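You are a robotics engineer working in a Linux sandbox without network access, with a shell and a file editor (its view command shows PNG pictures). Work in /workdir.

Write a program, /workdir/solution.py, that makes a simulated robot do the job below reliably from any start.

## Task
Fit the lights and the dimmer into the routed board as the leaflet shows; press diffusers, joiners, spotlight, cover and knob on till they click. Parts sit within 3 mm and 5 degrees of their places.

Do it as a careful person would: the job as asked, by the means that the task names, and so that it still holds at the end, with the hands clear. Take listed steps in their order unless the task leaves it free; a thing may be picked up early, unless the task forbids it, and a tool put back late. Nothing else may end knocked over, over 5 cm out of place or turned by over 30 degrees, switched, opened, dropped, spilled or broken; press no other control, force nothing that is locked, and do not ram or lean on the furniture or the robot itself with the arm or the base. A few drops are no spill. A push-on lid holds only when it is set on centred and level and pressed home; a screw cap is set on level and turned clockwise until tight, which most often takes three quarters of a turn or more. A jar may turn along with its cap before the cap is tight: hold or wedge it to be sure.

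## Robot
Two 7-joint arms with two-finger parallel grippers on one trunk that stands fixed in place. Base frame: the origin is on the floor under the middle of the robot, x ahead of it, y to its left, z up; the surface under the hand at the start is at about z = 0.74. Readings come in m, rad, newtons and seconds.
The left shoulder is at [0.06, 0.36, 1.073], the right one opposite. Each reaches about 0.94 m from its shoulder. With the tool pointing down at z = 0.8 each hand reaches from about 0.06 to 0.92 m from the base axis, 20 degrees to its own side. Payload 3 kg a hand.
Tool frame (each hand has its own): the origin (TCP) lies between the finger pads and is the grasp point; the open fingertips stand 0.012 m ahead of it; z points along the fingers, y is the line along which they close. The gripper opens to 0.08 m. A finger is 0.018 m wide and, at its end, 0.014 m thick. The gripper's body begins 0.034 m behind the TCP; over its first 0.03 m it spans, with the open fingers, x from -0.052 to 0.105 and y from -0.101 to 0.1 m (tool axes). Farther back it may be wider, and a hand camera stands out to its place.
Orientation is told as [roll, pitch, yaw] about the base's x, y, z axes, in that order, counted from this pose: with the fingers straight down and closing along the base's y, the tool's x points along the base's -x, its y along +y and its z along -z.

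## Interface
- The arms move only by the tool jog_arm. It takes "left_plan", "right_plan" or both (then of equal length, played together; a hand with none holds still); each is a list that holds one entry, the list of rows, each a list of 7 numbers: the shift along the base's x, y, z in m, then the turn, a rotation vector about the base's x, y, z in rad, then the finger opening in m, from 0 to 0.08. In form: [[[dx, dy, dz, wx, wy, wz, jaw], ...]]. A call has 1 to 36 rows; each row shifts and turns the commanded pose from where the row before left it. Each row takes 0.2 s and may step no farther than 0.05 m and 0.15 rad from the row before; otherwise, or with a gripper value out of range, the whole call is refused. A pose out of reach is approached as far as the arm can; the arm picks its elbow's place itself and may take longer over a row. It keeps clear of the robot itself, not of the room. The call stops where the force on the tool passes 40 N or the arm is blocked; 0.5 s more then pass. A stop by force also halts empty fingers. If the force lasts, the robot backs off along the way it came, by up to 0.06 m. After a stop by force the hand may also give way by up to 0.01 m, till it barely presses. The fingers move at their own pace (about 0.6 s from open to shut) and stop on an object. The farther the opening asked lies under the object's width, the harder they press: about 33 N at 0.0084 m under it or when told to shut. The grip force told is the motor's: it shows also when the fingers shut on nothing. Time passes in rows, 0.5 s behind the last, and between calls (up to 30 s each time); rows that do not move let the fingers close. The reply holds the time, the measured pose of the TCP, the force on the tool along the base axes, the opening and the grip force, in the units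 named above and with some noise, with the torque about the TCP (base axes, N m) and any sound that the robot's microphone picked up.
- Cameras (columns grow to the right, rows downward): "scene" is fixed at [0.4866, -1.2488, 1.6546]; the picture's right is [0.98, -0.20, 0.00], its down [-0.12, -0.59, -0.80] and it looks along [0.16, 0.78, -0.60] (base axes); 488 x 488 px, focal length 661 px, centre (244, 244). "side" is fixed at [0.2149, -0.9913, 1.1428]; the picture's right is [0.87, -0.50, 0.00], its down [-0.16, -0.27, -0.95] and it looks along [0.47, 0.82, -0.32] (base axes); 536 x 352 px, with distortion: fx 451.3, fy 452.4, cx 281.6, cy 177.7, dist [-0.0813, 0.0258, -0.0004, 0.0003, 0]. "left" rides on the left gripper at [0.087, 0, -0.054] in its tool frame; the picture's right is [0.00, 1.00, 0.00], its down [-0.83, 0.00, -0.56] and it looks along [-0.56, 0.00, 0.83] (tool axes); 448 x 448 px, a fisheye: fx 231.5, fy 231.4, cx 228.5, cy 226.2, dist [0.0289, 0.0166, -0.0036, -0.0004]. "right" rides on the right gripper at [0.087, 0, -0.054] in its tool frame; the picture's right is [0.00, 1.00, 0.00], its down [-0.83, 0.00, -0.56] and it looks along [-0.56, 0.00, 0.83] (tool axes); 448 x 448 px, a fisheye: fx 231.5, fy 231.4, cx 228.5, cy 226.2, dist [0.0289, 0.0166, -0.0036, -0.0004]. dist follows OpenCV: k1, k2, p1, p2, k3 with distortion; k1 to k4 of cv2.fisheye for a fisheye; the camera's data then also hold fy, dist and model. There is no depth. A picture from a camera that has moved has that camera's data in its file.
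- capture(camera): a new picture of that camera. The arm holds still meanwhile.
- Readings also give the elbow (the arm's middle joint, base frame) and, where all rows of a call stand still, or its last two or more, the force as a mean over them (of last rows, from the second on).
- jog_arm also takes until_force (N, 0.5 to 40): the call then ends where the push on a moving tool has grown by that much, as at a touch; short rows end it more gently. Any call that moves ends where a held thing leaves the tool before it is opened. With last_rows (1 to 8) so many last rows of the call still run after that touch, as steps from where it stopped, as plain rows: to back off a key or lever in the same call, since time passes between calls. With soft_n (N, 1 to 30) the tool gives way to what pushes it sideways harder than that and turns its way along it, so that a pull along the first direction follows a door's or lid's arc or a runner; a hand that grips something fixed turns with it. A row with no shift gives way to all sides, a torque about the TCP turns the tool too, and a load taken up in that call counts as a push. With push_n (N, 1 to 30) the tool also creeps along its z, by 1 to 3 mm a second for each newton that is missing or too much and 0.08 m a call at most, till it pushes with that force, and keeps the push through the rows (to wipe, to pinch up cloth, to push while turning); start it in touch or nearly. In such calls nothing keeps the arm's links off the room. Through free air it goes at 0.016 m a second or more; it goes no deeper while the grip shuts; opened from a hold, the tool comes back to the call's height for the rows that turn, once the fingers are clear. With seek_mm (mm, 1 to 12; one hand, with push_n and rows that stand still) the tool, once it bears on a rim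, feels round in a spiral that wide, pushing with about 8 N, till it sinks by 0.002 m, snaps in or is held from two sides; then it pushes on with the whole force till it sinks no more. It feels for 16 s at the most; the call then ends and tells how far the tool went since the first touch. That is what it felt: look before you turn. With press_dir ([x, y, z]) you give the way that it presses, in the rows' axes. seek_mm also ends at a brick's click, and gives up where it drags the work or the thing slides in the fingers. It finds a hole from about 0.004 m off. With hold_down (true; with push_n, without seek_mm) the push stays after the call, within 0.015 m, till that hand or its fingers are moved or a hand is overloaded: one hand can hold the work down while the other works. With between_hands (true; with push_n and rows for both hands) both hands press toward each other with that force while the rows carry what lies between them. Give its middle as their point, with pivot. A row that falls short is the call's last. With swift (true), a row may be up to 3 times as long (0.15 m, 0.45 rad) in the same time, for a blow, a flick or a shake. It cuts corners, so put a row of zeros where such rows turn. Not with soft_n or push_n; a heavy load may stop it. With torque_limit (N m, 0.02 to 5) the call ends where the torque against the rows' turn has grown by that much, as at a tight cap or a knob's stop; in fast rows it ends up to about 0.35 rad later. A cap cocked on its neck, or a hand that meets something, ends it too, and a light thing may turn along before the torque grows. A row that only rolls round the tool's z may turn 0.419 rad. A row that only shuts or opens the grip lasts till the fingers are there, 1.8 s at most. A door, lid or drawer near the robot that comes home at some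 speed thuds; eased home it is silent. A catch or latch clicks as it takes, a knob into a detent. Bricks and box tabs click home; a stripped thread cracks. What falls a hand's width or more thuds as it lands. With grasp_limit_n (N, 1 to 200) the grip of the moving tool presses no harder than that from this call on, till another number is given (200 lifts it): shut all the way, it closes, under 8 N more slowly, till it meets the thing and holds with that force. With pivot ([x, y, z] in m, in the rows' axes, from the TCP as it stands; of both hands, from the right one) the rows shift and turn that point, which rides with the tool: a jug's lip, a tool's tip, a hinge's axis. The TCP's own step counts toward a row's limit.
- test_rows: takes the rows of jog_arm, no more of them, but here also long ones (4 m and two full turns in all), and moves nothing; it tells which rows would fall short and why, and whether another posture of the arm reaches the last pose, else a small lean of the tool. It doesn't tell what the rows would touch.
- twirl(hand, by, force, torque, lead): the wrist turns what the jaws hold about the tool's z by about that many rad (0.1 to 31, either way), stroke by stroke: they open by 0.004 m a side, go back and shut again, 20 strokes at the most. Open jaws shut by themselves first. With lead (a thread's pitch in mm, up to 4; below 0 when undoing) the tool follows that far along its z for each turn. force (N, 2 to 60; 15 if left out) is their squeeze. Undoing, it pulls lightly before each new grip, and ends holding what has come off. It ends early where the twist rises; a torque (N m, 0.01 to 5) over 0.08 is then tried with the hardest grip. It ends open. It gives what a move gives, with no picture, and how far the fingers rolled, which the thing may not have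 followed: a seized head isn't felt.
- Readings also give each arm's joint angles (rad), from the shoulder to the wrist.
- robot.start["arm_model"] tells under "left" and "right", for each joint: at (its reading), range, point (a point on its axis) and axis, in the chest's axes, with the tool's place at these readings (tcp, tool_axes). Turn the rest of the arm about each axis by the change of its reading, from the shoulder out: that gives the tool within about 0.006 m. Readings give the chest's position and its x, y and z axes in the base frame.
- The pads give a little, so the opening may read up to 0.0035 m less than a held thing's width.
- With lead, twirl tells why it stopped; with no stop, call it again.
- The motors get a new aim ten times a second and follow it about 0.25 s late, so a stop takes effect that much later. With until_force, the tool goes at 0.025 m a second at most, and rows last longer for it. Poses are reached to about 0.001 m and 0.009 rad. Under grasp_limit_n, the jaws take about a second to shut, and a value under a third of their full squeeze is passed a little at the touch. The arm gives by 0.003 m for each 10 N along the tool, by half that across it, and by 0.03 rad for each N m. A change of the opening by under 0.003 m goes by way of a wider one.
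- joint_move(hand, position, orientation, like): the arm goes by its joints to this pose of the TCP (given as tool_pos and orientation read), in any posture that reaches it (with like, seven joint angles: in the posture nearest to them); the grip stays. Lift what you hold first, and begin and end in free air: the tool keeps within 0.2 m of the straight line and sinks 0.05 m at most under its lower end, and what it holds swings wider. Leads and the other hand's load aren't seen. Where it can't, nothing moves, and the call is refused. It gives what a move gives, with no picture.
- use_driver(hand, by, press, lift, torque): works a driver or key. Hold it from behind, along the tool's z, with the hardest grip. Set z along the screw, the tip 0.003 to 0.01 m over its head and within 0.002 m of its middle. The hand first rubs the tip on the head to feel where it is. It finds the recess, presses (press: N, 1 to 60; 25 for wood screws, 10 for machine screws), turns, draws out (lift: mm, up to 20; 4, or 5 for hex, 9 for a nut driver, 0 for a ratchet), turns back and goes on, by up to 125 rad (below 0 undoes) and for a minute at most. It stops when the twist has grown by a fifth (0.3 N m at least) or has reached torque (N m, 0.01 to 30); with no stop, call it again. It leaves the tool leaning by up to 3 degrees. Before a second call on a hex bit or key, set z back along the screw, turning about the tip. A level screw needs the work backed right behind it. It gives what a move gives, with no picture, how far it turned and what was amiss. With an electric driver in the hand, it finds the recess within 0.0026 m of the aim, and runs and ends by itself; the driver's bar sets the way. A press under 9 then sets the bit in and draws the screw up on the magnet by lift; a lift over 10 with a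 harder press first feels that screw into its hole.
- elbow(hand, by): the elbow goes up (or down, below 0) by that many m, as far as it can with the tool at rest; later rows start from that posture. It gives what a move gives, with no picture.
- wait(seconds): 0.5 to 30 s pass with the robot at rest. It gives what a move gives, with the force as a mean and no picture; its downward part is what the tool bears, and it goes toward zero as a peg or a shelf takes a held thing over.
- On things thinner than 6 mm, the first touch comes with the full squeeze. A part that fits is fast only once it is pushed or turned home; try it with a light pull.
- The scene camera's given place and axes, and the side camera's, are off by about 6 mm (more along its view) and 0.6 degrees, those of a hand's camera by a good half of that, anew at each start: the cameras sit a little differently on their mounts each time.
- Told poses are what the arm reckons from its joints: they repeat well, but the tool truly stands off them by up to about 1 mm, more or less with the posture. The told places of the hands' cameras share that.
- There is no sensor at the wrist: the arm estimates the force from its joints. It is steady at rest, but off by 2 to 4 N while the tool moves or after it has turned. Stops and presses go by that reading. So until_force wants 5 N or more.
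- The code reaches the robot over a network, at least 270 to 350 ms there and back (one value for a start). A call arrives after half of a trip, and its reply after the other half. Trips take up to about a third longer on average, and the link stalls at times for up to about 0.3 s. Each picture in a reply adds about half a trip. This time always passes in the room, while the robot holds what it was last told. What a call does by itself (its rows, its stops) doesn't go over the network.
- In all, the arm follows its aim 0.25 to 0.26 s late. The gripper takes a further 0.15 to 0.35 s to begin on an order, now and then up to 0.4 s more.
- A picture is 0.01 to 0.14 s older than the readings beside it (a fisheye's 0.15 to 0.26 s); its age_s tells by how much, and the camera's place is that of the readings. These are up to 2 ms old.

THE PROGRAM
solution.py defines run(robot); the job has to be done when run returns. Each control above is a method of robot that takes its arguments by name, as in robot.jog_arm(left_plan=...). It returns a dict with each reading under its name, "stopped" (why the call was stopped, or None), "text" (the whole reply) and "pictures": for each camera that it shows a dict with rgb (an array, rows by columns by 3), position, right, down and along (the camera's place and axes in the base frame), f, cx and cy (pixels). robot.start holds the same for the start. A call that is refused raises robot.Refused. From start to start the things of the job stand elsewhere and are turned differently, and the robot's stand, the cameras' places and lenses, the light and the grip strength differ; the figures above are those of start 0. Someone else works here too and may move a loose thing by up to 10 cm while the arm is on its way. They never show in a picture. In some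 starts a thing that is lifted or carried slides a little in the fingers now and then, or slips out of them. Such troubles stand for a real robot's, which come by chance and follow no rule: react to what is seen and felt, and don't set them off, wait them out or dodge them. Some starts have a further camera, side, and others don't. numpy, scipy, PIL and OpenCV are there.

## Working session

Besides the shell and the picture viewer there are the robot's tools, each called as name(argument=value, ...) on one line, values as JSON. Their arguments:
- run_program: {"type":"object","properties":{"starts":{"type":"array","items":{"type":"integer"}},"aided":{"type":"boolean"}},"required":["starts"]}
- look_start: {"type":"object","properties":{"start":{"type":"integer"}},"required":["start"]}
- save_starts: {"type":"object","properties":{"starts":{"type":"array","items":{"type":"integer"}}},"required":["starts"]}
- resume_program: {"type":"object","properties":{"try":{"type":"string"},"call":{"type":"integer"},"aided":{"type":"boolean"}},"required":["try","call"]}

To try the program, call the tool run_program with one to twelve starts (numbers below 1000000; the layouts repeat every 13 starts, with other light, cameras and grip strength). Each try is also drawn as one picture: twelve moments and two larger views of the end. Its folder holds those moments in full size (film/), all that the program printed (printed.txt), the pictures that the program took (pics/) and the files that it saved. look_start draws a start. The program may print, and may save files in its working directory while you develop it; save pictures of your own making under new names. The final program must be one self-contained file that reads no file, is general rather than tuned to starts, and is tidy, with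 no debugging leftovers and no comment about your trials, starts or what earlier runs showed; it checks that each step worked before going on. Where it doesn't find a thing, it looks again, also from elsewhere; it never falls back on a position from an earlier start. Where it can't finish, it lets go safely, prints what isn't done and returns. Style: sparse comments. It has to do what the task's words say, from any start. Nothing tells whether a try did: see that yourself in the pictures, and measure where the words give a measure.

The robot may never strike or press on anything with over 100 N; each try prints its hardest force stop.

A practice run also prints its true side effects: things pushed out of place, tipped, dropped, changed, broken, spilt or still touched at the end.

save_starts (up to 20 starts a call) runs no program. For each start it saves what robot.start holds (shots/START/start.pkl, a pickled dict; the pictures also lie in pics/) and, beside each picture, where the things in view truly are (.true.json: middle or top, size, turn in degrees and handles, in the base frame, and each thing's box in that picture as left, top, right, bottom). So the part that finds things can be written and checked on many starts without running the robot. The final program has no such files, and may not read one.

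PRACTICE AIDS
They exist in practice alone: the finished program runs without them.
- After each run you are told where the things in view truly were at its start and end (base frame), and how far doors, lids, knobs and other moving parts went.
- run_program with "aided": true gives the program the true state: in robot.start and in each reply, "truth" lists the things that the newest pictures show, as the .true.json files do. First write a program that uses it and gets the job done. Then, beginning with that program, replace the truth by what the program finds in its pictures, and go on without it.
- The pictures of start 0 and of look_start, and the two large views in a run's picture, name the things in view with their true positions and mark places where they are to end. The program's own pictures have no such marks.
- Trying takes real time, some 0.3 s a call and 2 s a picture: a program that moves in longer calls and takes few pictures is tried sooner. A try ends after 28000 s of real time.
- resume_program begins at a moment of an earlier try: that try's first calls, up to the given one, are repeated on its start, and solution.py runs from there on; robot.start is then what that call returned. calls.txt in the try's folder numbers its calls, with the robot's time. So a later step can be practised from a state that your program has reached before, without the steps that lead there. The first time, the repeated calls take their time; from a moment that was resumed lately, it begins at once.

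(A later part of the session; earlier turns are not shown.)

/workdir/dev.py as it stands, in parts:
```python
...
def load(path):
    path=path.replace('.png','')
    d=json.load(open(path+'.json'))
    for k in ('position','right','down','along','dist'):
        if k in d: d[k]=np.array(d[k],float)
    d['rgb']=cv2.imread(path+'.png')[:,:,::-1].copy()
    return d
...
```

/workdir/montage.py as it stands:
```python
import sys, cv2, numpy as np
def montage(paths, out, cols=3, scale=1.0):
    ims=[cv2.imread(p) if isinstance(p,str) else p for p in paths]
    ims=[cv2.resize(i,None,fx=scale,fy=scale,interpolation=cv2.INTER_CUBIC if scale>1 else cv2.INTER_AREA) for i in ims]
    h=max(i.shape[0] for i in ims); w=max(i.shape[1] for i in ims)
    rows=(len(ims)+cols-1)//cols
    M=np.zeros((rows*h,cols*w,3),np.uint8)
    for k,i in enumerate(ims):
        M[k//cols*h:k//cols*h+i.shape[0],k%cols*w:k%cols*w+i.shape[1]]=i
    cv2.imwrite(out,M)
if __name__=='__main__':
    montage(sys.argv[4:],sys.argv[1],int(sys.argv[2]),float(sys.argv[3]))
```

View /workdir/v/lay.png

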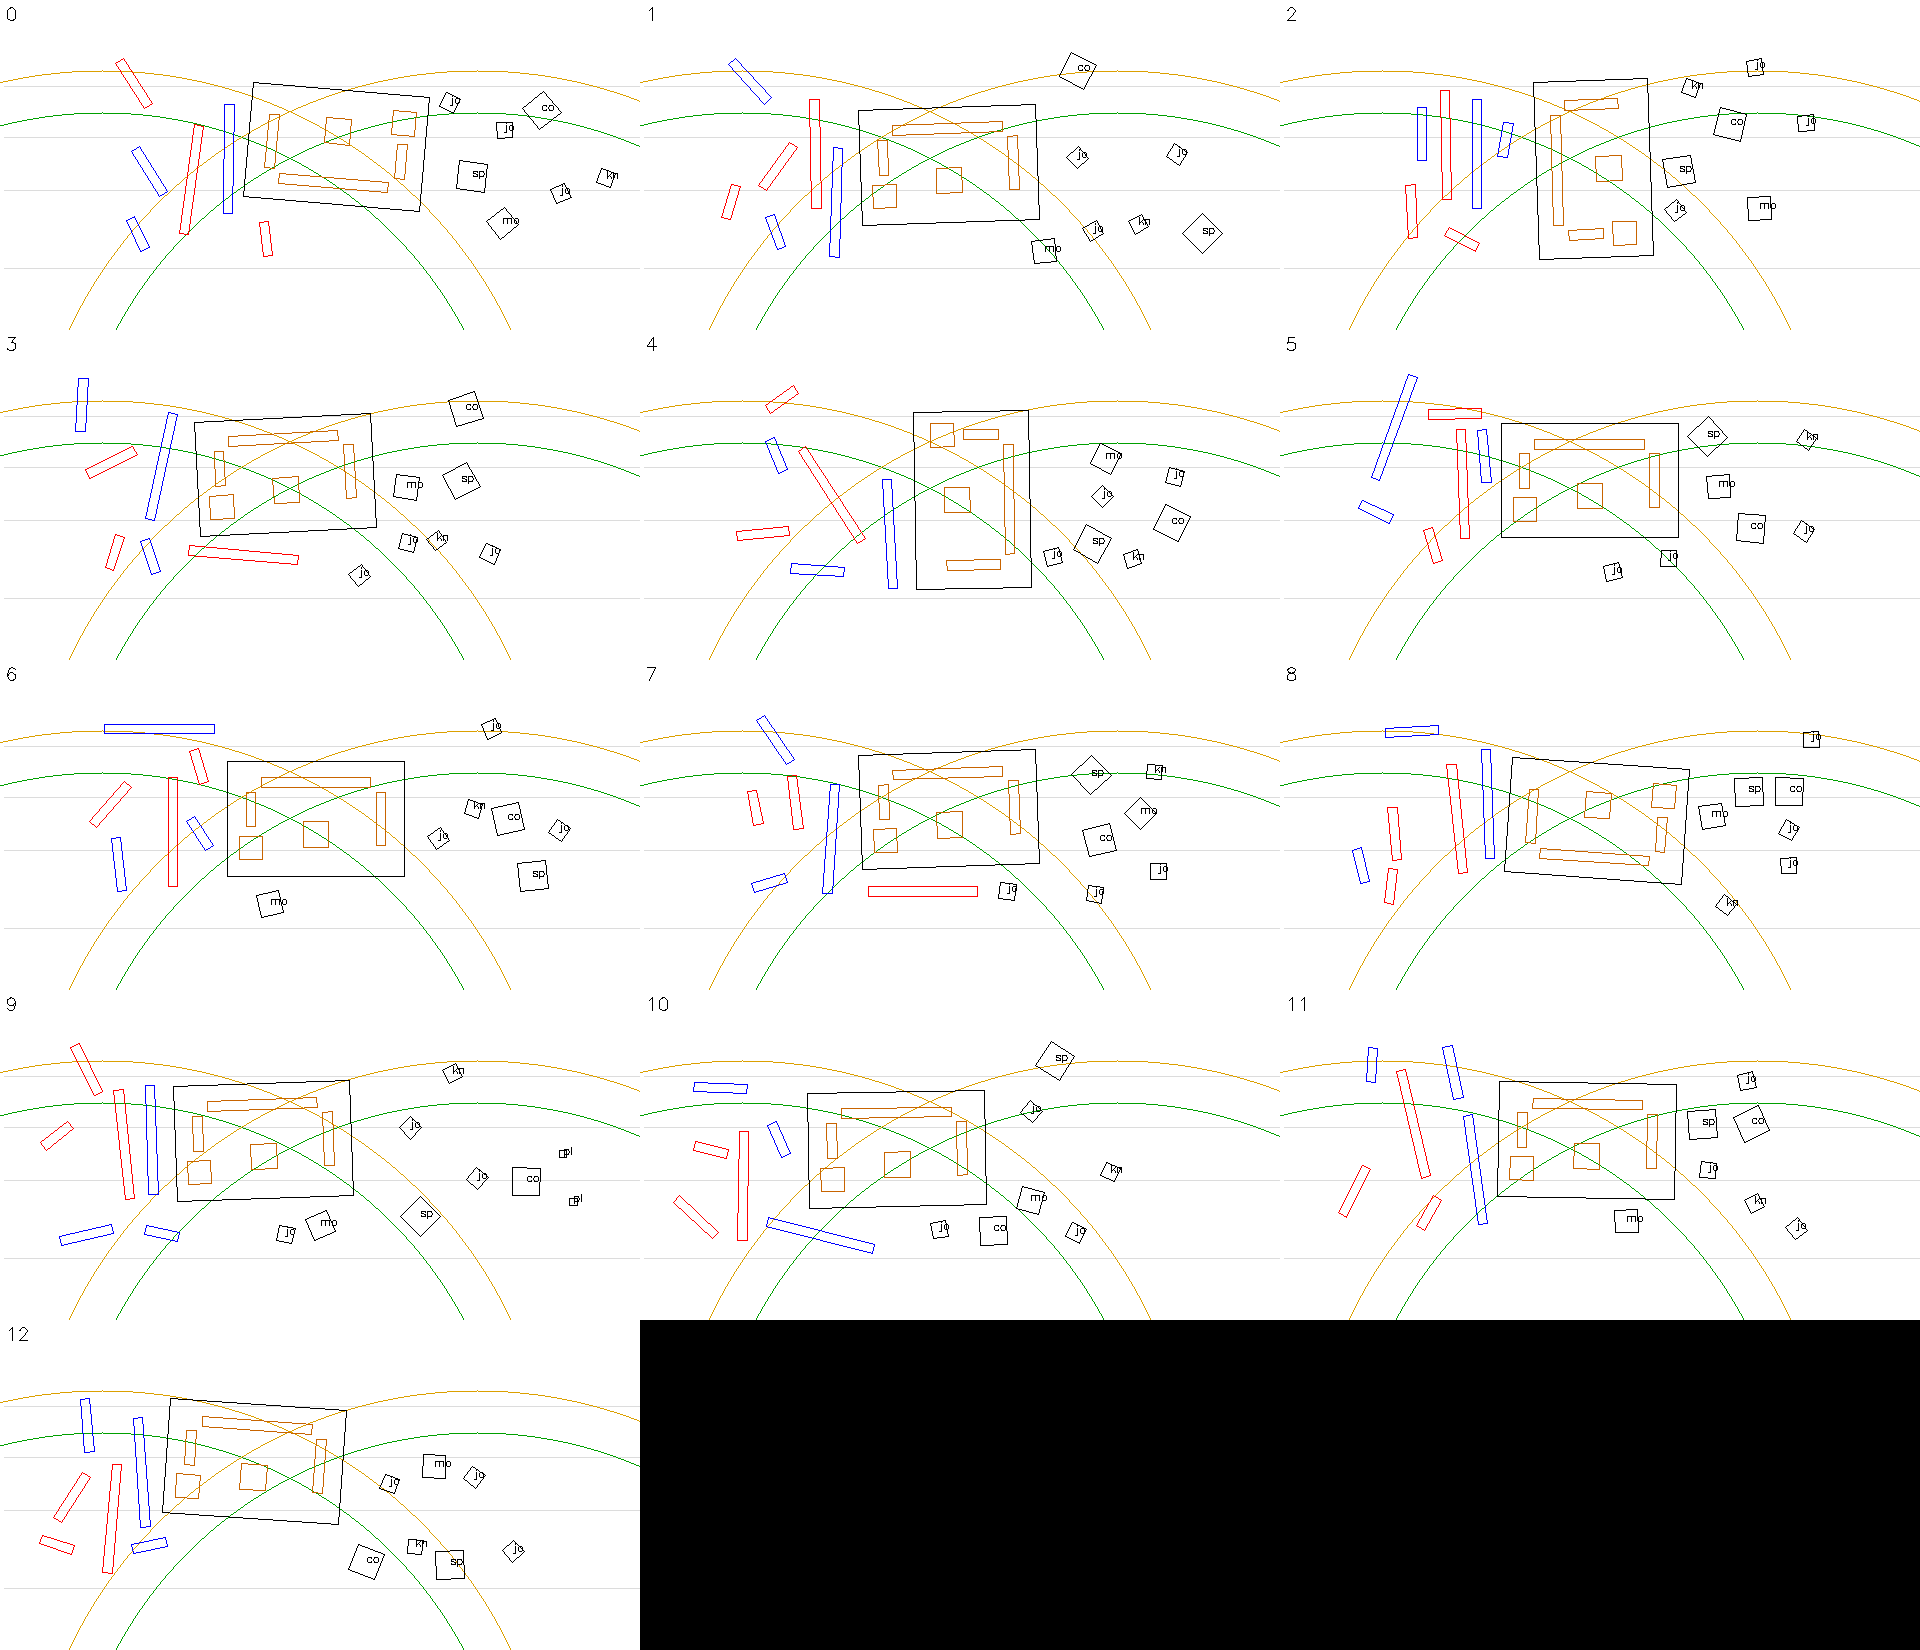

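run_program(starts=[20,21,22,23,24,25], aided=true)

```text
start 20: the program ran to its end; ended at 68 s after 41 calls; force stops 0; side effects: none; picture: runs/009_start20/film.png
truly, at the start (base frame, m): routed board middle [0.778, -0.037, 0.752], turned -88.0 degrees; long light bar middle [0.721, 0.19, 0.748], turned -4.0 degrees; medium light bar middle [0.911, 0.297, 0.748], turned 34.0 degrees; short light bar middle [0.637, 0.309, 0.748], turned 107.0 degrees; dimmer module middle [0.77, -0.405, 0.759], turned 135.0 degrees; long diffuser middle [0.62, 0.014, 0.748], turned 90.0 degrees; medium diffuser middle [0.791, 0.259, 0.748], turned -173.0 degrees; short diffuser middle [0.781, 0.336, 0.748], turned 11.0 degrees; round joiner middle [0.659, -0.439, 0.751], turned -180.0 degrees; round joiner middle [0.62, -0.149, 0.751], turned -7.0 degrees; round joiner middle [0.615, -0.317, 0.751], turned -98.0 degrees; round spotlight middle [0.844, -0.31, 0.751], turned -136.0 degrees; dimmer cover middle [0.719, -0.326, 0.747], turned 104.0 degrees; dimmer knob middle [0.85, -0.432, 0.749], turned -94.0 degrees
truly, at the end (base frame, m): routed board middle [0.778, -0.037, 0.752], turned -88.0 degrees; long light bar middle [0.721, 0.19, 0.748], turned -4.0 degrees; medium light bar middle [0.911, 0.297, 0.748], turned 34.0 degrees; short light bar middle [0.637, 0.309, 0.748], turned 107.0 degrees; dimmer module middle [0.77, -0.405, 0.759], turned 135.0 degrees; long diffuser middle [0.62, 0.014, 0.748], turned 90.0 degrees; medium diffuser middle [0.791, 0.259, 0.748], turned -173.0 degrees; short diffuser middle [0.781, 0.336, 0.748], turned 11.0 degrees; round joiner middle [0.659, -0.439, 0.751], turned -180.0 degrees; round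 joiner middle [0.62, -0.149, 0.751], turned -7.0 degrees; round joiner middle [0.615, -0.317, 0.751], turned -98.0 degrees; round spotlight middle [0.844, -0.31, 0.751], turned -136.0 degrees; dimmer cover middle [0.719, -0.326, 0.747], turned 104.0 degrees; dimmer knob middle [0.85, -0.432, 0.749], turned -94.0 degrees; black plug middle [0.658, -0.645, 0.747], turned 90.0 degrees; yellow plug middle [0.704, -0.655, 0.747], turned 90.0 degrees

start 21: the program ran to its end; ended at 71 s after 41 calls; force stops 0; side effects: none; picture: runs/009_start21/film.png
truly, at the start (base frame, m): routed board middle [0.756, -0.052, 0.752], turned 86.0 degrees; long light bar middle [0.788, 0.158, 0.748], turned 2.0 degrees; medium light bar middle [0.928, 0.304, 0.748], turned 93.0 degrees; short light bar middle [0.67, 0.402, 0.748], turned -166.0 degrees; dimmer module middle [0.765, -0.273, 0.759], turned 99.0 degrees; long diffuser middle [0.76, 0.217, 0.748], turned 6.0 degrees; medium diffuser middle [0.731, 0.337, 0.748], turned -175.0 degrees; short diffuser middle [0.63, 0.344, 0.748], turned 173.0 degrees; round joiner middle [0.67, -0.421, 0.751], turned -88.0 degrees; round joiner middle [0.912, -0.464, 0.751], turned 1.0 degrees; round joiner middle [0.738, -0.421, 0.751], turned 150.0 degrees; round spotlight middle [0.812, -0.344, 0.751], turned 3.0 degrees; dimmer cover middle [0.812, -0.422, 0.747], turned -91.0 degrees; dimmer knob middle [0.594, -0.3, 0.749], turned -129.0 degrees
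truly, at the end (base frame, m): routed board middle [0.756, -0.052, 0.752], turned 86.0 degrees; long light bar middle [0.788, 0.158, 0.748], turned 2.0 degrees; medium light bar middle [0.928, 0.304, 0.748], turned 93.0 degrees; short light bar middle [0.67, 0.402, 0.748], turned -166.0 degrees; dimmer module middle [0.765, -0.273, 0.759], turned 99.0 degrees; long diffuser middle [0.76, 0.217, 0.748], turned 6.0 degrees; medium diffuser middle [0.731, 0.337, 0.748], turned -175.0 degrees; short diffuser middle [0.63, 0.344, 0.748], turned 173.0 degrees; round joiner middle [0.67, -0.421, 0.751], turned -88.0 degrees; round joiner middle [0.912, -0.464, 0.751], turned 1.0 degrees; round joiner middle [0.738, -0.421, 0.751], turned 150.0 degrees; round spotlight middle [0.812, -0.344, 0.751], turned 3.0 degrees; dimmer cover middle [0.812, -0.422, 0.747], turned -91.0 degrees; dimmer knob middle [0.594, -0.3, 0.749], turned -129.0 degrees; black plug middle [0.658, -0.645, 0.747], turned 90.0 degrees; yellow plug middle [0.704, -0.655, 0.747], turned 90.0 degrees

start 22: the program ran to its end; ended at 71 s after 41 calls; force stops 0; side effects: none; picture: runs/009_start22/film.png
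truly, at the start (base frame, m): routed board middle [0.775, 0.051, 0.752], turned -88.0 degrees; long light bar middle [0.777, 0.266, 0.748], turned 2.0 degrees; medium light bar middle [0.594, 0.391, 0.748], turned -77.0 degrees; short light bar middle [0.597, 0.246, 0.748], turned -103.0 degrees; dimmer module middle [0.612, -0.059, 0.759], turned 24.0 degrees; long diffuser middle [0.768, 0.319, 0.748], turned 6.0 degrees; medium diffuser middle [0.912, 0.391, 0.748], turned -154.0 degrees; short diffuser middle [0.785, 0.448, 0.748], turned -51.0 degrees; round joiner middle [0.595, 0.008, 0.751], turned -103.0 degrees; round joiner middle [0.8, -0.231, 0.751], turned -45.0 degrees; round joiner middle [0.703, -0.36, 0.751], turned -131.0 degrees; round spotlight middle [0.63, -0.251, 0.751], turned -46.0 degrees; dimmer cover middle [0.697, -0.454, 0.747], turned -1.0 degrees; dimmer knob middle [0.905, -0.313, 0.749], turned 118.0 degrees
truly, at the end (base frame, m): routed board middle [0.775, 0.051, 0.752], turned -88.0 degrees; long light bar middle [0.777, 0.266, 0.748], turned 2.0 degrees; medium light bar middle [0.594, 0.391, 0.748], turned -77.0 degrees; short light bar middle [0.597, 0.246, 0.748], turned -103.0 degrees; dimmer module middle [0.612, -0.059, 0.759], turned 24.0 degrees; long diffuser middle [0.768, 0.319, 0.748], turned 6.0 degrees; medium diffuser middle [0.912, 0.391, 0.748], turned -154.0 degrees; short diffuser middle [0.785, 0.448, 0.748], turned -51.0 degrees; round joiner middle [0.595, 0.008, 0.751], turned -103.0 degrees; round joiner middle [0.8, -0.231, 0.751], turned -45.0 degrees; round joiner middle [0.703, -0.36, 0.751], turned -131.0 degrees; round spotlight middle [0.63, -0.251, 0.751], turned -46.0 degrees; dimmer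 cover middle [0.697, -0.454, 0.747], turned -1.0 degrees; dimmer knob middle [0.905, -0.313, 0.749], turned 118.0 degrees; black plug middle [0.658, -0.545, 0.747], turned 90.0 degrees; yellow plug middle [0.704, -0.555, 0.747], turned 90.0 degrees

start 23: the program ran to its end; ended at 71 s after 41 calls; force stops 0; side effects: none; picture: runs/009_start23/film.png
truly, at the start (base frame, m): routed board middle [0.759, 0.063, 0.752], turned -89.0 degrees; long light bar middle [0.593, 0.211, 0.748], turned 76.0 degrees; medium light bar middle [0.877, 0.403, 0.748], turned -92.0 degrees; short light bar middle [0.778, 0.29, 0.748], turned -156.0 degrees; dimmer module middle [0.661, -0.193, 0.759], turned 75.0 degrees; long diffuser middle [0.689, 0.359, 0.748], turned -1.0 degrees; medium diffuser middle [0.628, 0.45, 0.748], turned 47.0 degrees; short diffuser middle [0.758, 0.421, 0.748], turned -103.0 degrees; round joiner middle [0.831, -0.195, 0.751], turned -131.0 degrees; round joiner middle [0.604, -0.018, 0.751], turned -170.0 degrees; round joiner middle [0.598, -0.28, 0.751], turned -26.0 degrees; round spotlight middle [0.929, -0.241, 0.751], turned 147.0 degrees; dimmer cover middle [0.602, -0.122, 0.747], turned 92.0 degrees; dimmer knob middle [0.715, -0.347, 0.749], turned 66.0 degrees
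truly, at the end (base frame, m): routed board middle [0.759, 0.063, 0.752], turned -89.0 degrees; long light bar middle [0.593, 0.211, 0.748], turned 76.0 degrees; medium light bar middle [0.877, 0.403, 0.748], turned -92.0 degrees; short light bar middle [0.778, 0.29, 0.748], turned -156.0 degrees; dimmer module middle [0.661, -0.193, 0.759], turned 75.0 degrees; long diffuser middle [0.689, 0.359, 0.748], turned -1.0 degrees; medium diffuser middle [0.628, 0.45, 0.748], turned 47.0 degrees; short diffuser middle [0.758, 0.421, 0.748], turned -103.0 degrees; round joiner middle [0.831, -0.195, 0.751], turned -131.0 degrees; round joiner middle [0.604, -0.018, 0.751], turned -170.0 degrees; round joiner middle [0.598, -0.28, 0.751], turned -26.0 degrees; round spotlight middle [0.929, -0.241, 0.751], turned 147.0 degrees; dimmer cover middle [0.602, -0.122, 0.747], turned 92.0 degrees; dimmer knob middle [0.715, -0.347, 0.749], turned 66.0 degrees; black plug middle [0.658, -0.545, 0.747], turned 90.0 degrees; yellow plug middle [0.704, -0.555, 0.747], turned 90.0 degrees

start 24: the program ran to its end; ended at 69 s after 41 calls; force stops 0; side effects: none; picture: runs/009_start24/film.png
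truly, at the start (base frame, m): routed board middle [0.776, -0.033, 0.752], turned -91.0 degrees; long light bar middle [0.72, 0.182, 0.748], turned 8.0 degrees; medium light bar middle [0.907, 0.224, 0.748], turned 12.0 degrees; short light bar middle [0.921, 0.38, 0.748], turned 177.0 degrees; dimmer module middle [0.621, -0.109, 0.759], turned 92.0 degrees; long diffuser middle [0.808, 0.301, 0.748], turned -167.0 degrees; medium diffuser middle [0.678, 0.413, 0.748], turned -27.0 degrees; short diffuser middle [0.637, 0.271, 0.748], turned -29.0 degrees; round joiner middle [0.89, -0.34, 0.751], turned 102.0 degrees; round joiner middle [0.606, -0.436, 0.751], turned -51.0 degrees; round joiner middle [0.719, -0.266, 0.751], turned -95.0 degrees; round spotlight middle [0.806, -0.255, 0.751], turned -86.0 degrees; dimmer cover middle [0.808, -0.349, 0.747], turned 25.0 degrees; dimmer knob middle [0.655, -0.356, 0.749], turned 119.0 degrees
truly, at the end (base frame, m): routed board middle [0.776, -0.033, 0.752], turned -91.0 degrees; long light bar middle [0.72, 0.182, 0.748], turned 8.0 degrees; medium light bar middle [0.907, 0.224, 0.748], turned 12.0 degrees; short light bar middle [0.921, 0.38, 0.748], turned 177.0 degrees; dimmer module middle [0.621, -0.109, 0.759], turned 92.0 degrees; long diffuser middle [0.808, 0.301, 0.748], turned -167.0 degrees; medium diffuser middle [0.678, 0.413, 0.748], turned -27.0 degrees; short diffuser middle [0.637, 0.271, 0.748], turned -29.0 degrees; round joiner middle [0.89, -0.34, 0.751], turned 102.0 degrees; round joiner middle [0.606, -0.436, 0.751], turned -51.0 degrees; round joiner middle [0.719, -0.266, 0.751], turned -95.0 degrees; round spotlight middle [0.806, -0.255, 0.751], turned -86.0 degrees; dimmer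 cover middle [0.808, -0.349, 0.747], turned 25.0 degrees; dimmer knob middle [0.655, -0.356, 0.749], turned 119.0 degrees; black plug middle [0.658, -0.595, 0.747], turned 90.0 degrees; yellow plug middle [0.704, -0.605, 0.747], turned 90.0 degrees

start 25: the program ran to its end; ended at 71 s after 41 calls; force stops 0; side effects: none; picture: runs/009_start25/film.png
truly, at the start (base frame, m): routed board middle [0.793, 0.068, 0.752], turned -94.0 degrees; long light bar middle [0.772, 0.285, 0.748], turned 4.0 degrees; medium light bar middle [0.862, 0.391, 0.748], turned -175.0 degrees; short light bar middle [0.632, 0.27, 0.748], turned 101.0 degrees; dimmer module middle [0.784, -0.277, 0.759], turned -2.0 degrees; long diffuser middle [0.683, 0.342, 0.748], turned -5.0 degrees; medium diffuser middle [0.724, 0.419, 0.748], turned -33.0 degrees; short diffuser middle [0.633, 0.448, 0.748], turned 72.0 degrees; round joiner middle [0.763, -0.354, 0.751], turned -128.0 degrees; round joiner middle [0.621, -0.429, 0.751], turned -49.0 degrees; round joiner middle [0.75, -0.192, 0.751], turned -109.0 degrees; round spotlight middle [0.595, -0.308, 0.751], turned 2.0 degrees; dimmer cover middle [0.6, -0.147, 0.747], turned 68.0 degrees; dimmer knob middle [0.629, -0.241, 0.749], turned 175.0 degrees; black plug middle [0.658, -0.545, 0.747], turned 90.0 degrees
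truly, at the end (base frame, m): routed board middle [0.793, 0.068, 0.752], turned -94.0 degrees; long light bar middle [0.772, 0.285, 0.748], turned 4.0 degrees; medium light bar middle [0.862, 0.391, 0.748], turned -175.0 degrees; short light bar middle [0.632, 0.27, 0.748], turned 101.0 degrees; dimmer module middle [0.784, -0.277, 0.759], turned -2.0 degrees; long diffuser middle [0.683, 0.342, 0.748], turned -5.0 degrees; medium diffuser middle [0.724, 0.419, 0.748], turned -33.0 degrees; short diffuser middle [0.633, 0.448, 0.748], turned 72.0 degrees; round joiner middle [0.763, -0.354, 0.751], turned -128.0 degrees; round joiner middle [0.621, -0.429, 0.751], turned -49.0 degrees; round joiner middle [0.75, -0.192, 0.751], turned -109.0 degrees; round spotlight middle [0.595, -0.308, 0.751], turned 2.0 degrees; dimmer cover middle [0.6, -0.147, 0.747], turned 68.0 degrees; dimmer knob middle [0.629, -0.241, 0.749], turned 175.0 degrees; black plug middle [0.658, -0.545, 0.747], turned 90.0 degrees; yellow plug middle [0.704, -0.555, 0.747], turned 90.0 degrees
```

```bash
cd /workdir && cat > sv.py <<'E'
import sys,pickle,glob,cv2,numpy as np
from montage import montage
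s=sys.argv[1]
S=pickle.load(open(glob.glob(f'runs/00[89]_start{s}/shots.pkl')[0],'rb'))
montage([c['rgb'][:,:,::-1].copy() for c in S[2:]],'v/sv.png',4,1.0)
E
python3 sv.py 13
```

```text
(no output)
```

View /workdir/v/sv.png

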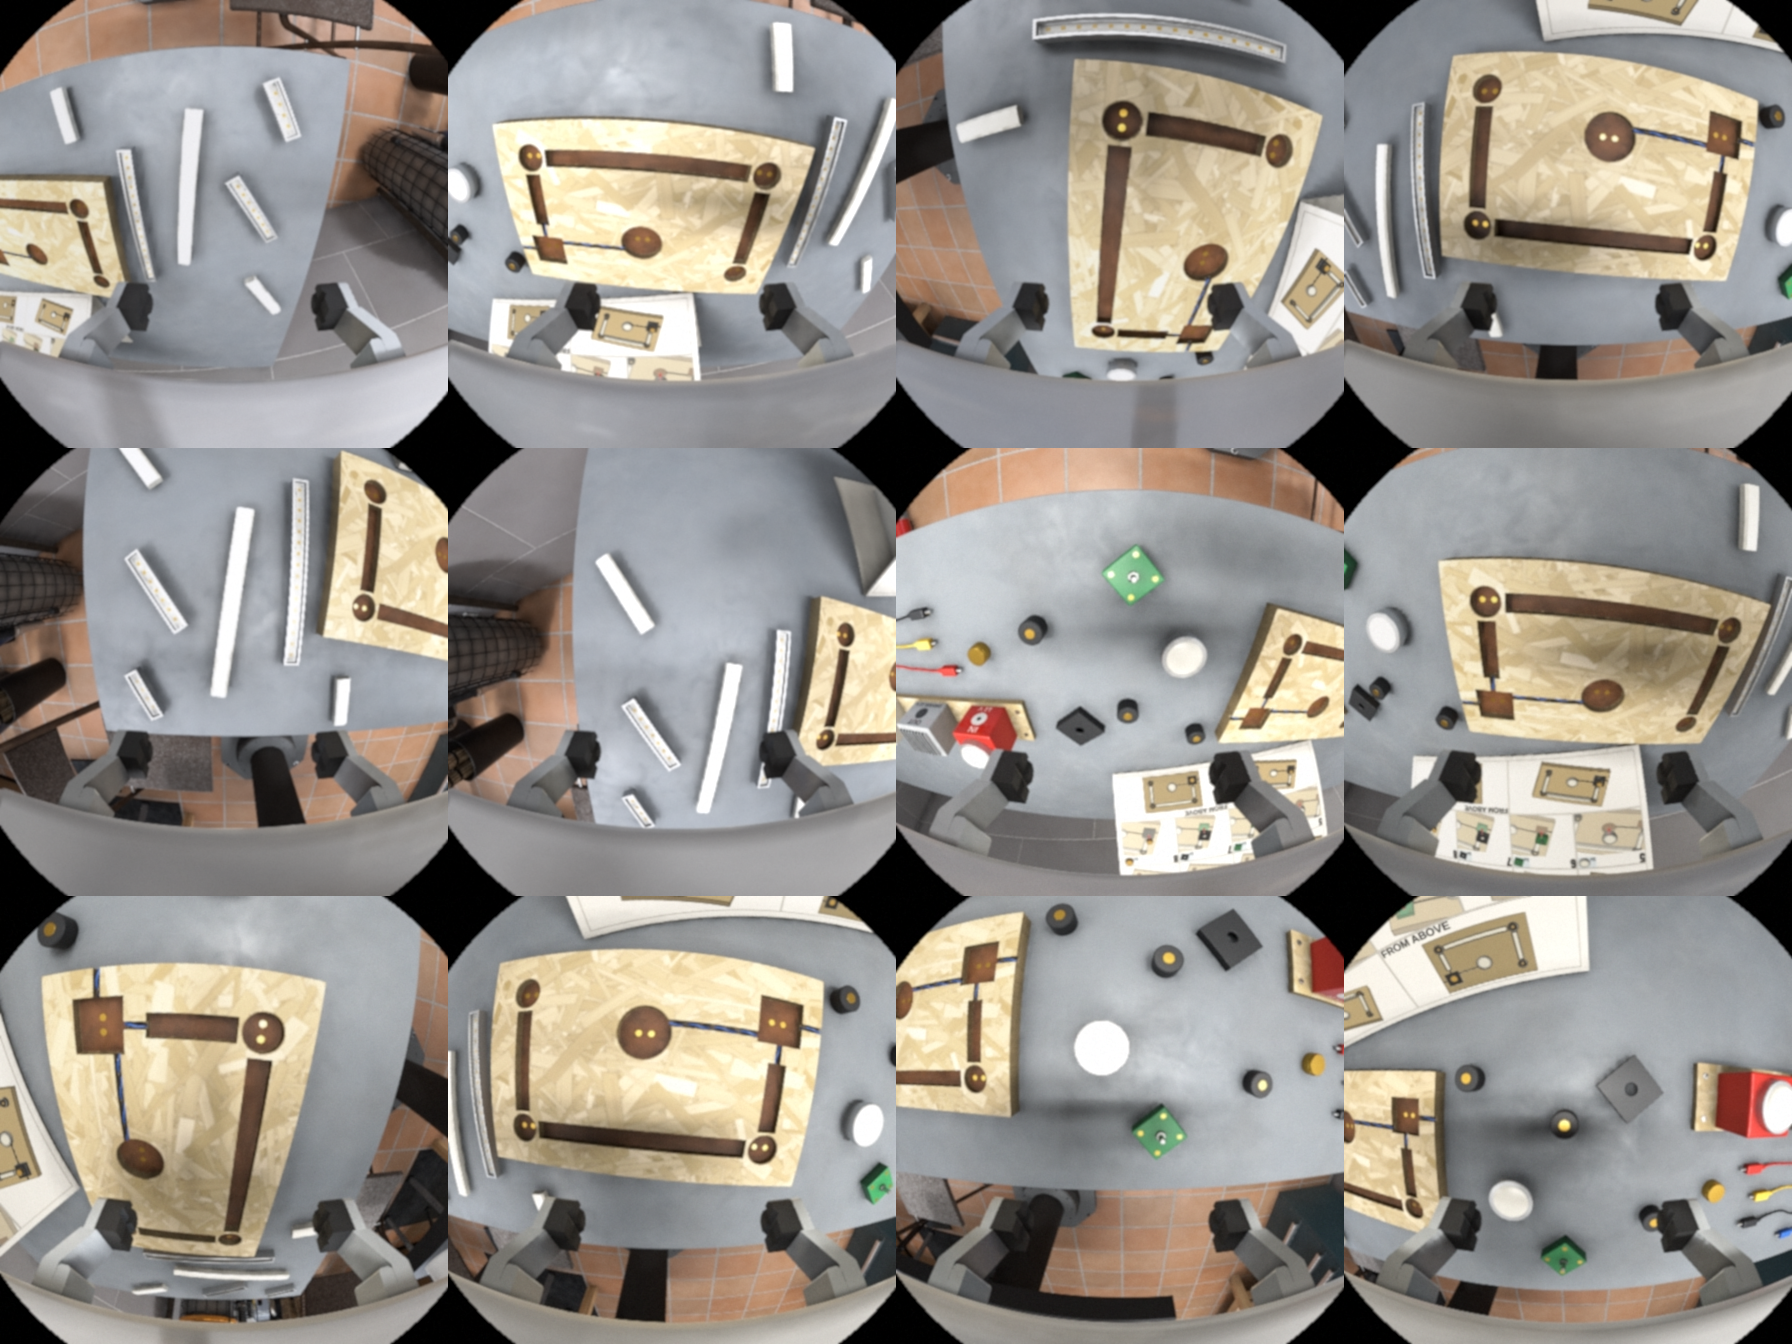

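```bash
cd /workdir && cat > sv2.py <<'E'
import sys,pickle,glob,cv2,numpy as np
from montage import montage
ims=[]
for s in range(13,26):
    S=pickle.load(open(glob.glob(f'runs/00[89]_start{s}/shots.pkl')[0],'rb'))
    for k in (2,8): ims.append(S[k]['rgb'][20:350,:,::-1].copy())
montage(ims,'v/sv.png',6,0.72)
E
python3 sv2.py
```

```text
(no output)
```

View /workdir/v/sv.png

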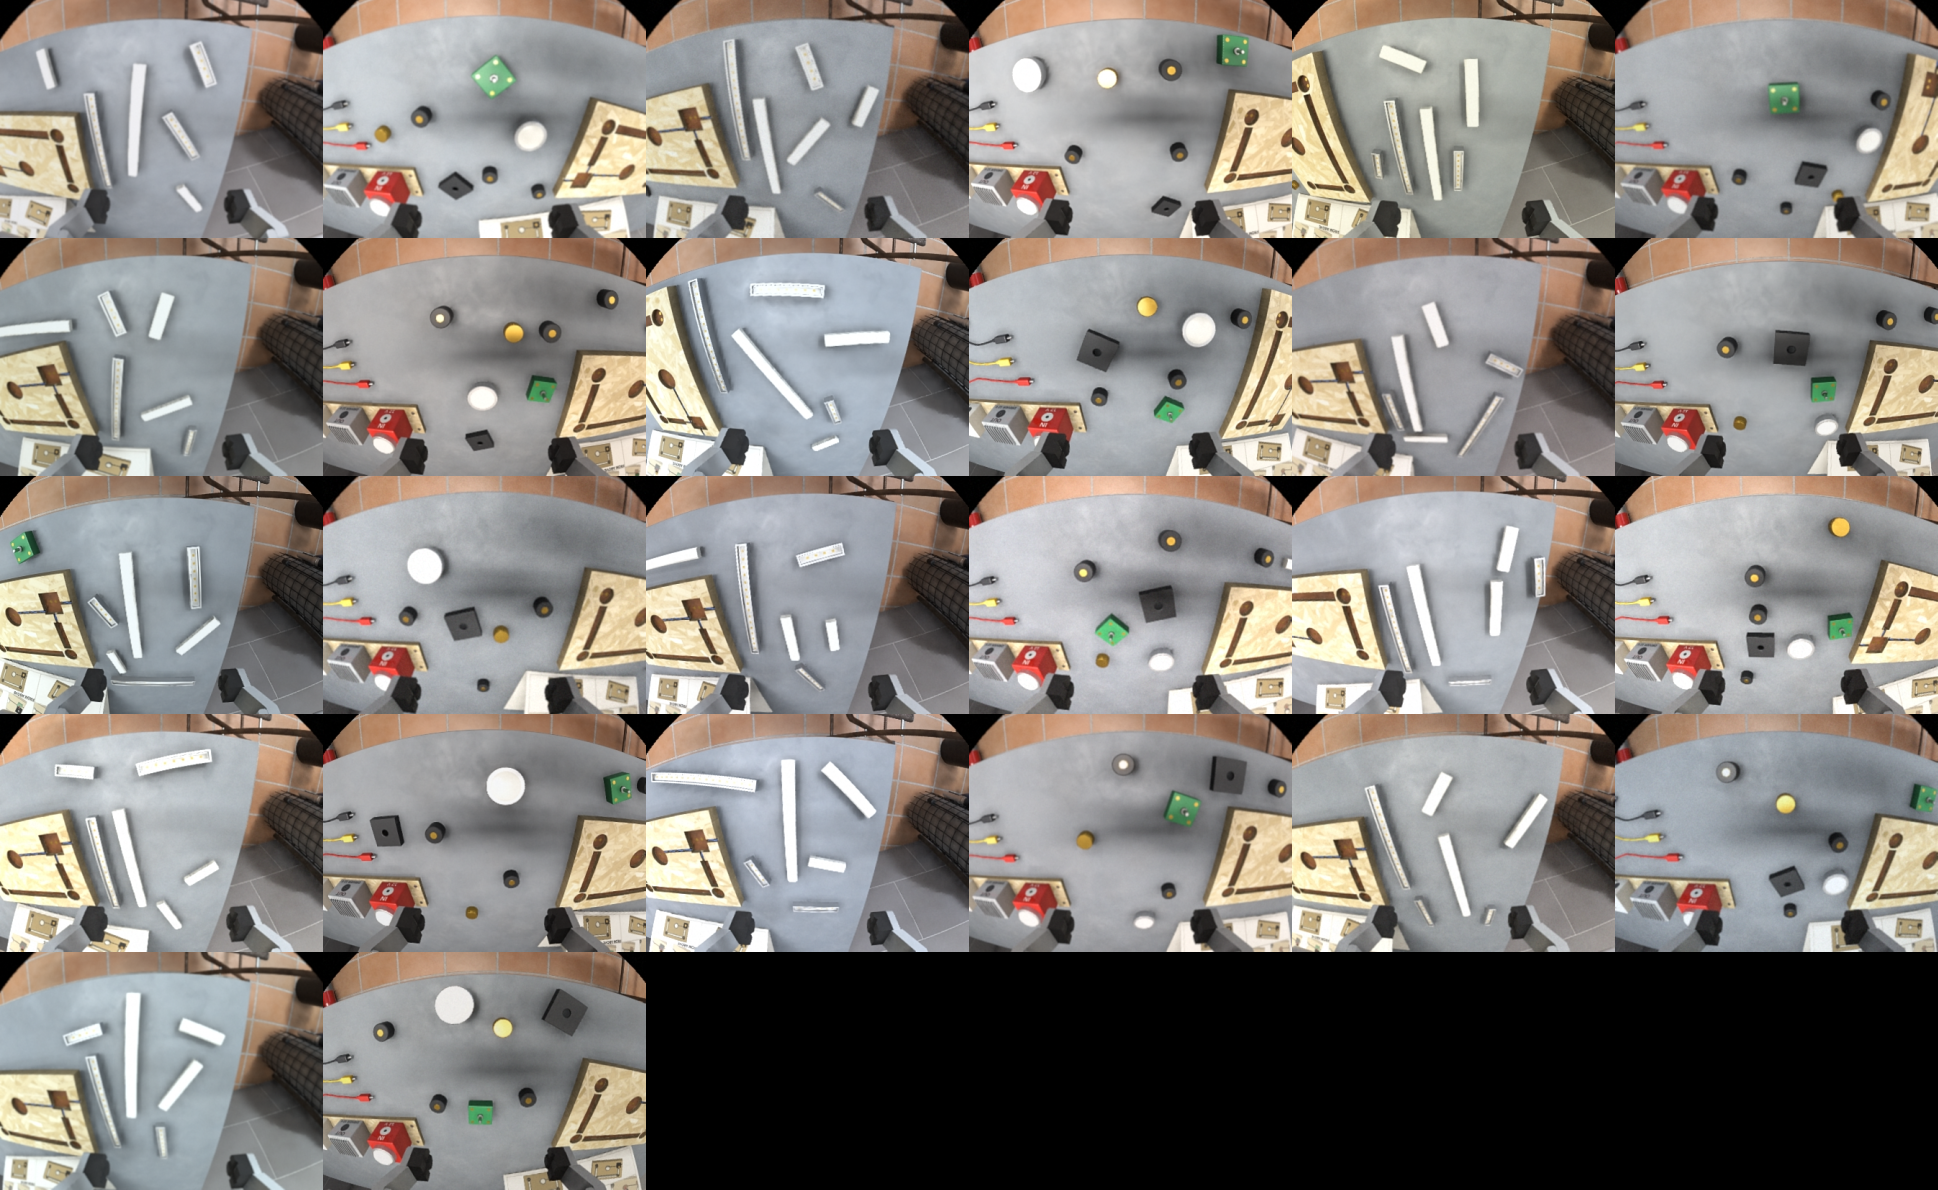

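```bash
cd /workdir && cat > sv3.py <<'E'
import sys,pickle,glob,cv2,numpy as np
from montage import montage
S=pickle.load(open('runs/007_start7/shots.pkl','rb'))
print([(i,c['tag']) for i,c in enumerate(S)])
S6=pickle.load(open('runs/006_start0/shots.pkl','rb'))
print([(i,c['tag']) for i,c in enumerate(S6)])
ims=[c['rgb'][20:370,40:410,::-1].copy() for c in S if 'hover' in c['tag'] or 'grip' in c['tag'] or 'over' in c['tag']]
montage(ims[:20],'v/sv.png',5,1.0)
E
python3 sv3.py
```

```text
[(0, 'short light bar grip'), (1, 'short light bar over'), (2, 'short light bar hover'), (3, 'short light bar after'), (4, 'short diffuser grip'), (5, 'short diffuser over'), (6, 'short diffuser hover'), (7, 'short diffuser after'), (8, 'round joiner grip'), (9, 'round joiner over'), (10, 'round joiner hover'), (11, 'round joiner after'), (12, 'round spotlight grip'), (13, 'round spotlight over'), (14, 'round spotlight hover'), (15, 'round spotlight after'), (16, 'dimmer module grip'), (17, 'dimmer module over'), (18, 'dimmer module hover'), (19, 'dimmer module after'), (20, 'dimmer cover grip'), (21, 'dimmer cover over'), (22, 'dimmer cover hover'), (23, 'dimmer cover after'), (24, 'dimmer knob grip'), (25, 'dimmer knob over'), (26, 'dimmer knob hover'), (27, 'dimmer knob after')]
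[(0, 'short diffuser grip'), (1, 'short diffuser up'), (2, 'round spotlight grip'), (3, 'round spotlight up'), (4, 'dimmer cover grip'), (5, 'dimmer cover up'), (6, 'dimmer knob grip'), (7, 'dimmer knob up'), (8, 'round joiner grip'), (9, 'round joiner up'), (10, 'dimmer module grip'), (11, 'dimmer module up')]
```

View /workdir/v/sv.png

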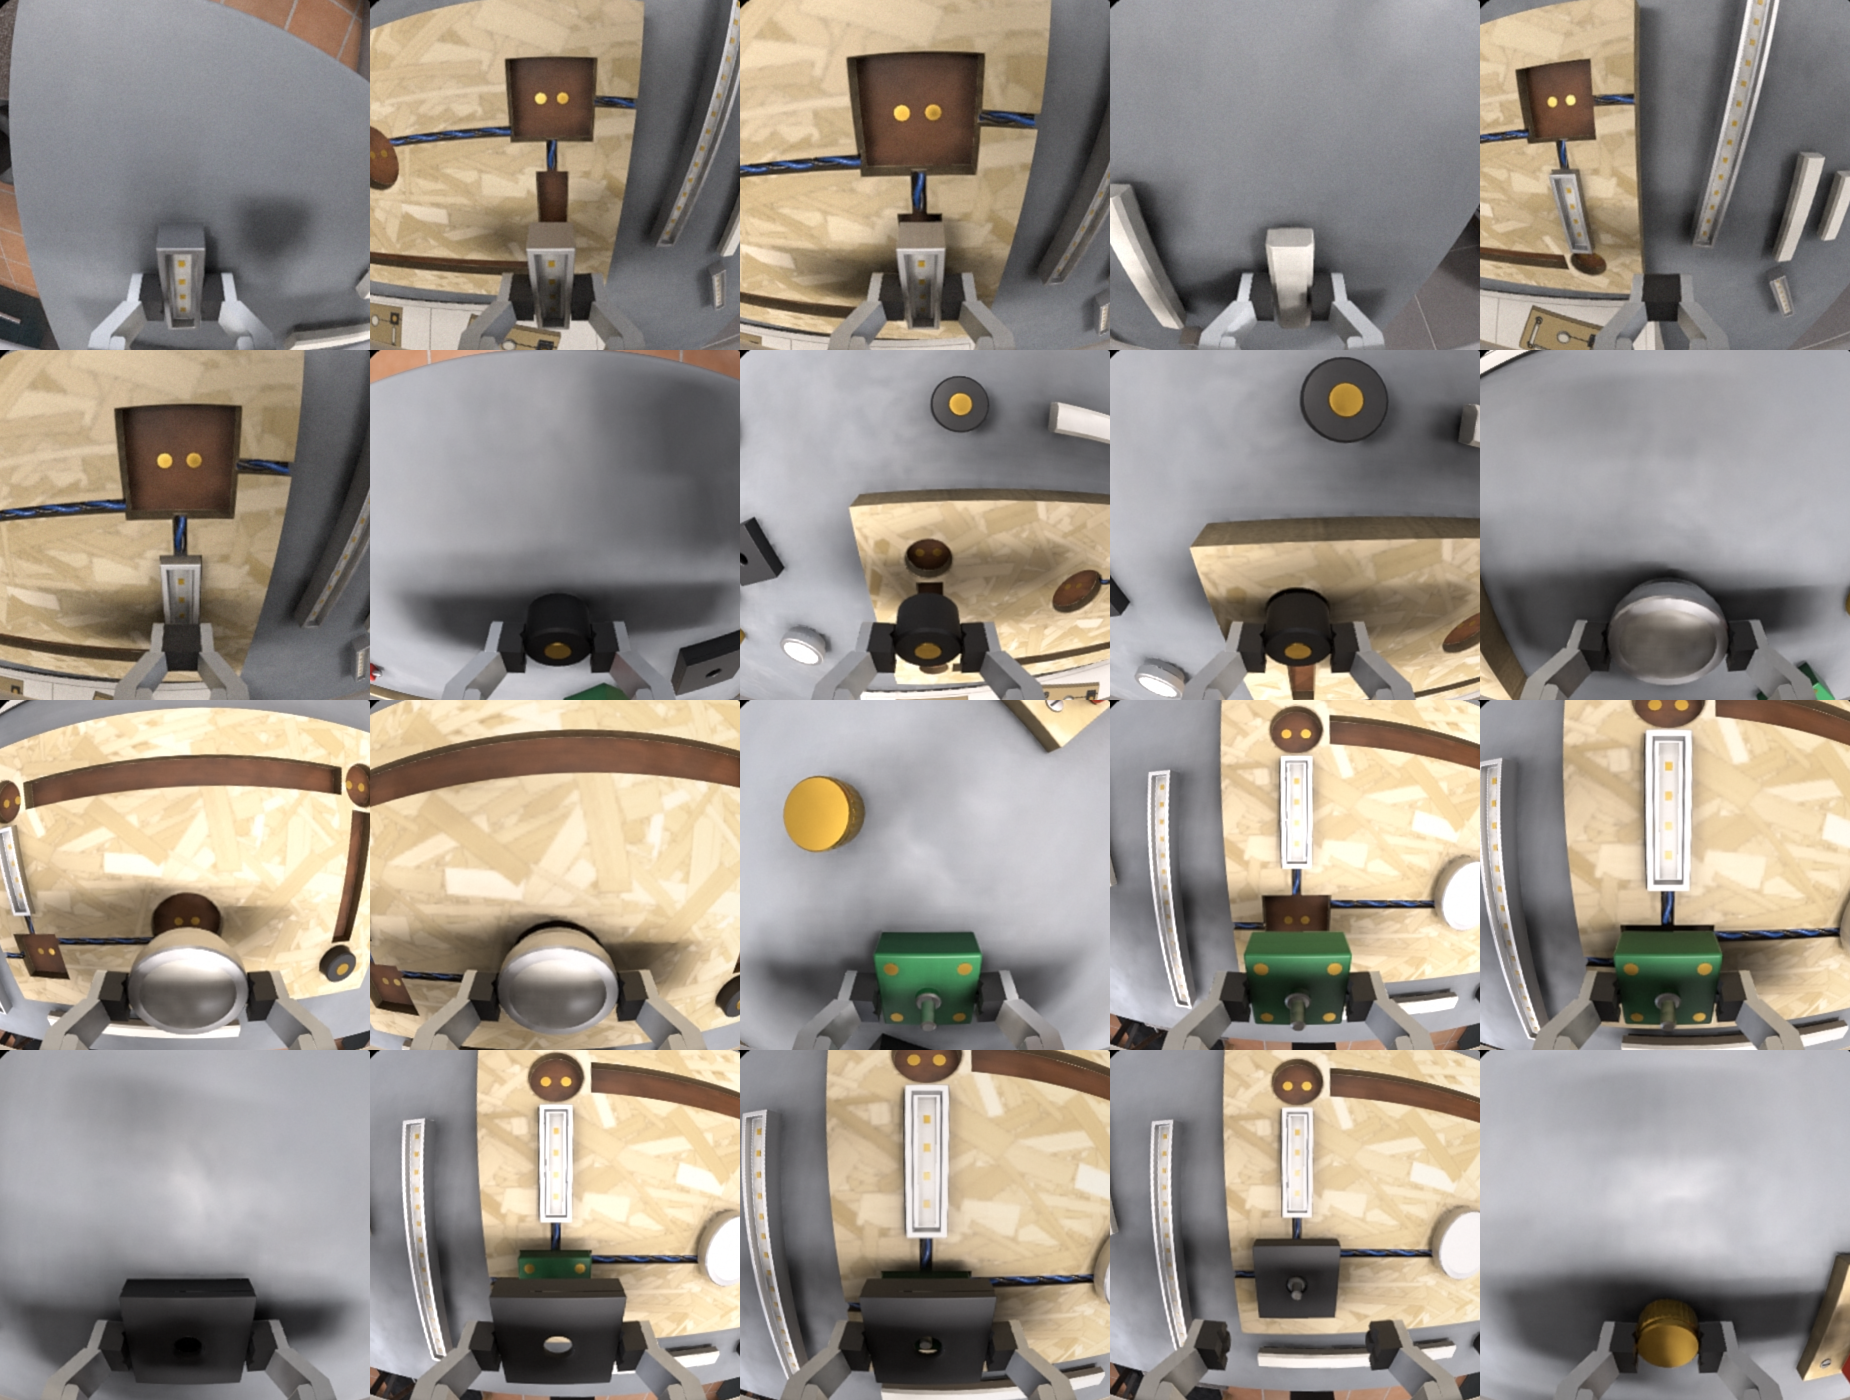

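```bash
cd /workdir && for r in 002_start0 003_start0 004_start7; do echo $r; ls runs/$r runs/$r/pics | tr '\n' ' ' | cut -c1-900; echo; done; python3 - <<'E'
import glob,cv2
from montage import montage
f=sorted(glob.glob('runs/00[34]*/pics/*.png'))
f=[x for x in f if '000_' not in x]
print(len(f))
montage(f[:24],'v/sv.png',6,0.6)
E
```

```text
002_start0
runs/002_start0: calls.txt film film.png pics printed.txt solution.py  runs/002_start0/pics: 000_left.json 000_left.png 000_right.json 000_right.png 000_scene.json 000_scene.png 000_side.json 000_side.png 003_right.json 003_right.png 006_right.json 006_right.png 008_right.json 008_right.png 010_right.json 010_right.png 013_right.json 013_right.png 015_right.json 015_right.png 017_right.json 017_right.png 020_right.json 020_right.png 022_right.json 022_right.png 024_right.json 024_right.png 027_right.json 027_right.png 030_right.json 030_right.png 032_right.json 032_right.png 034_right.json 034_right.png 037_left.json 037_left.png 040_left.json 040_left.png 042_left.json 042_left.png 045_left.json 045_left.png 

003_start0
runs/003_start0: calls.txt film film.png pics printed.txt solution.py  runs/003_start0/pics: 000_left.json 000_left.png 000_right.json 000_right.png 000_scene.json 000_scene.png 000_side.json 000_side.png 007_side.json 007_side.png 012_scene.json 012_scene.png 017_side.json 017_side.png 018_scene.json 018_scene.png 020_side.json 020_side.png 021_scene.json 021_scene.png 026_side.json 026_side.png 027_right.json 027_right.png 034_side.json 034_side.png 035_right.json 035_right.png 042_side.json 042_side.png 043_right.json 043_right.png 049_side.json 049_side.png 050_right.json 050_right.png 056_side.json 056_side.png 057_right.json 057_right.png 063_side.json 063_side.png 064_right.json 064_right.png 

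004_start7
runs/004_start7: calls.txt film film.png pics printed.txt solution.py  runs/004_start7/pics: 000_left.json 000_left.png 000_right.json 000_right.png 000_scene.json 000_scene.png 000_side.json 000_side.png 003_right.json 003_right.png 

19
```

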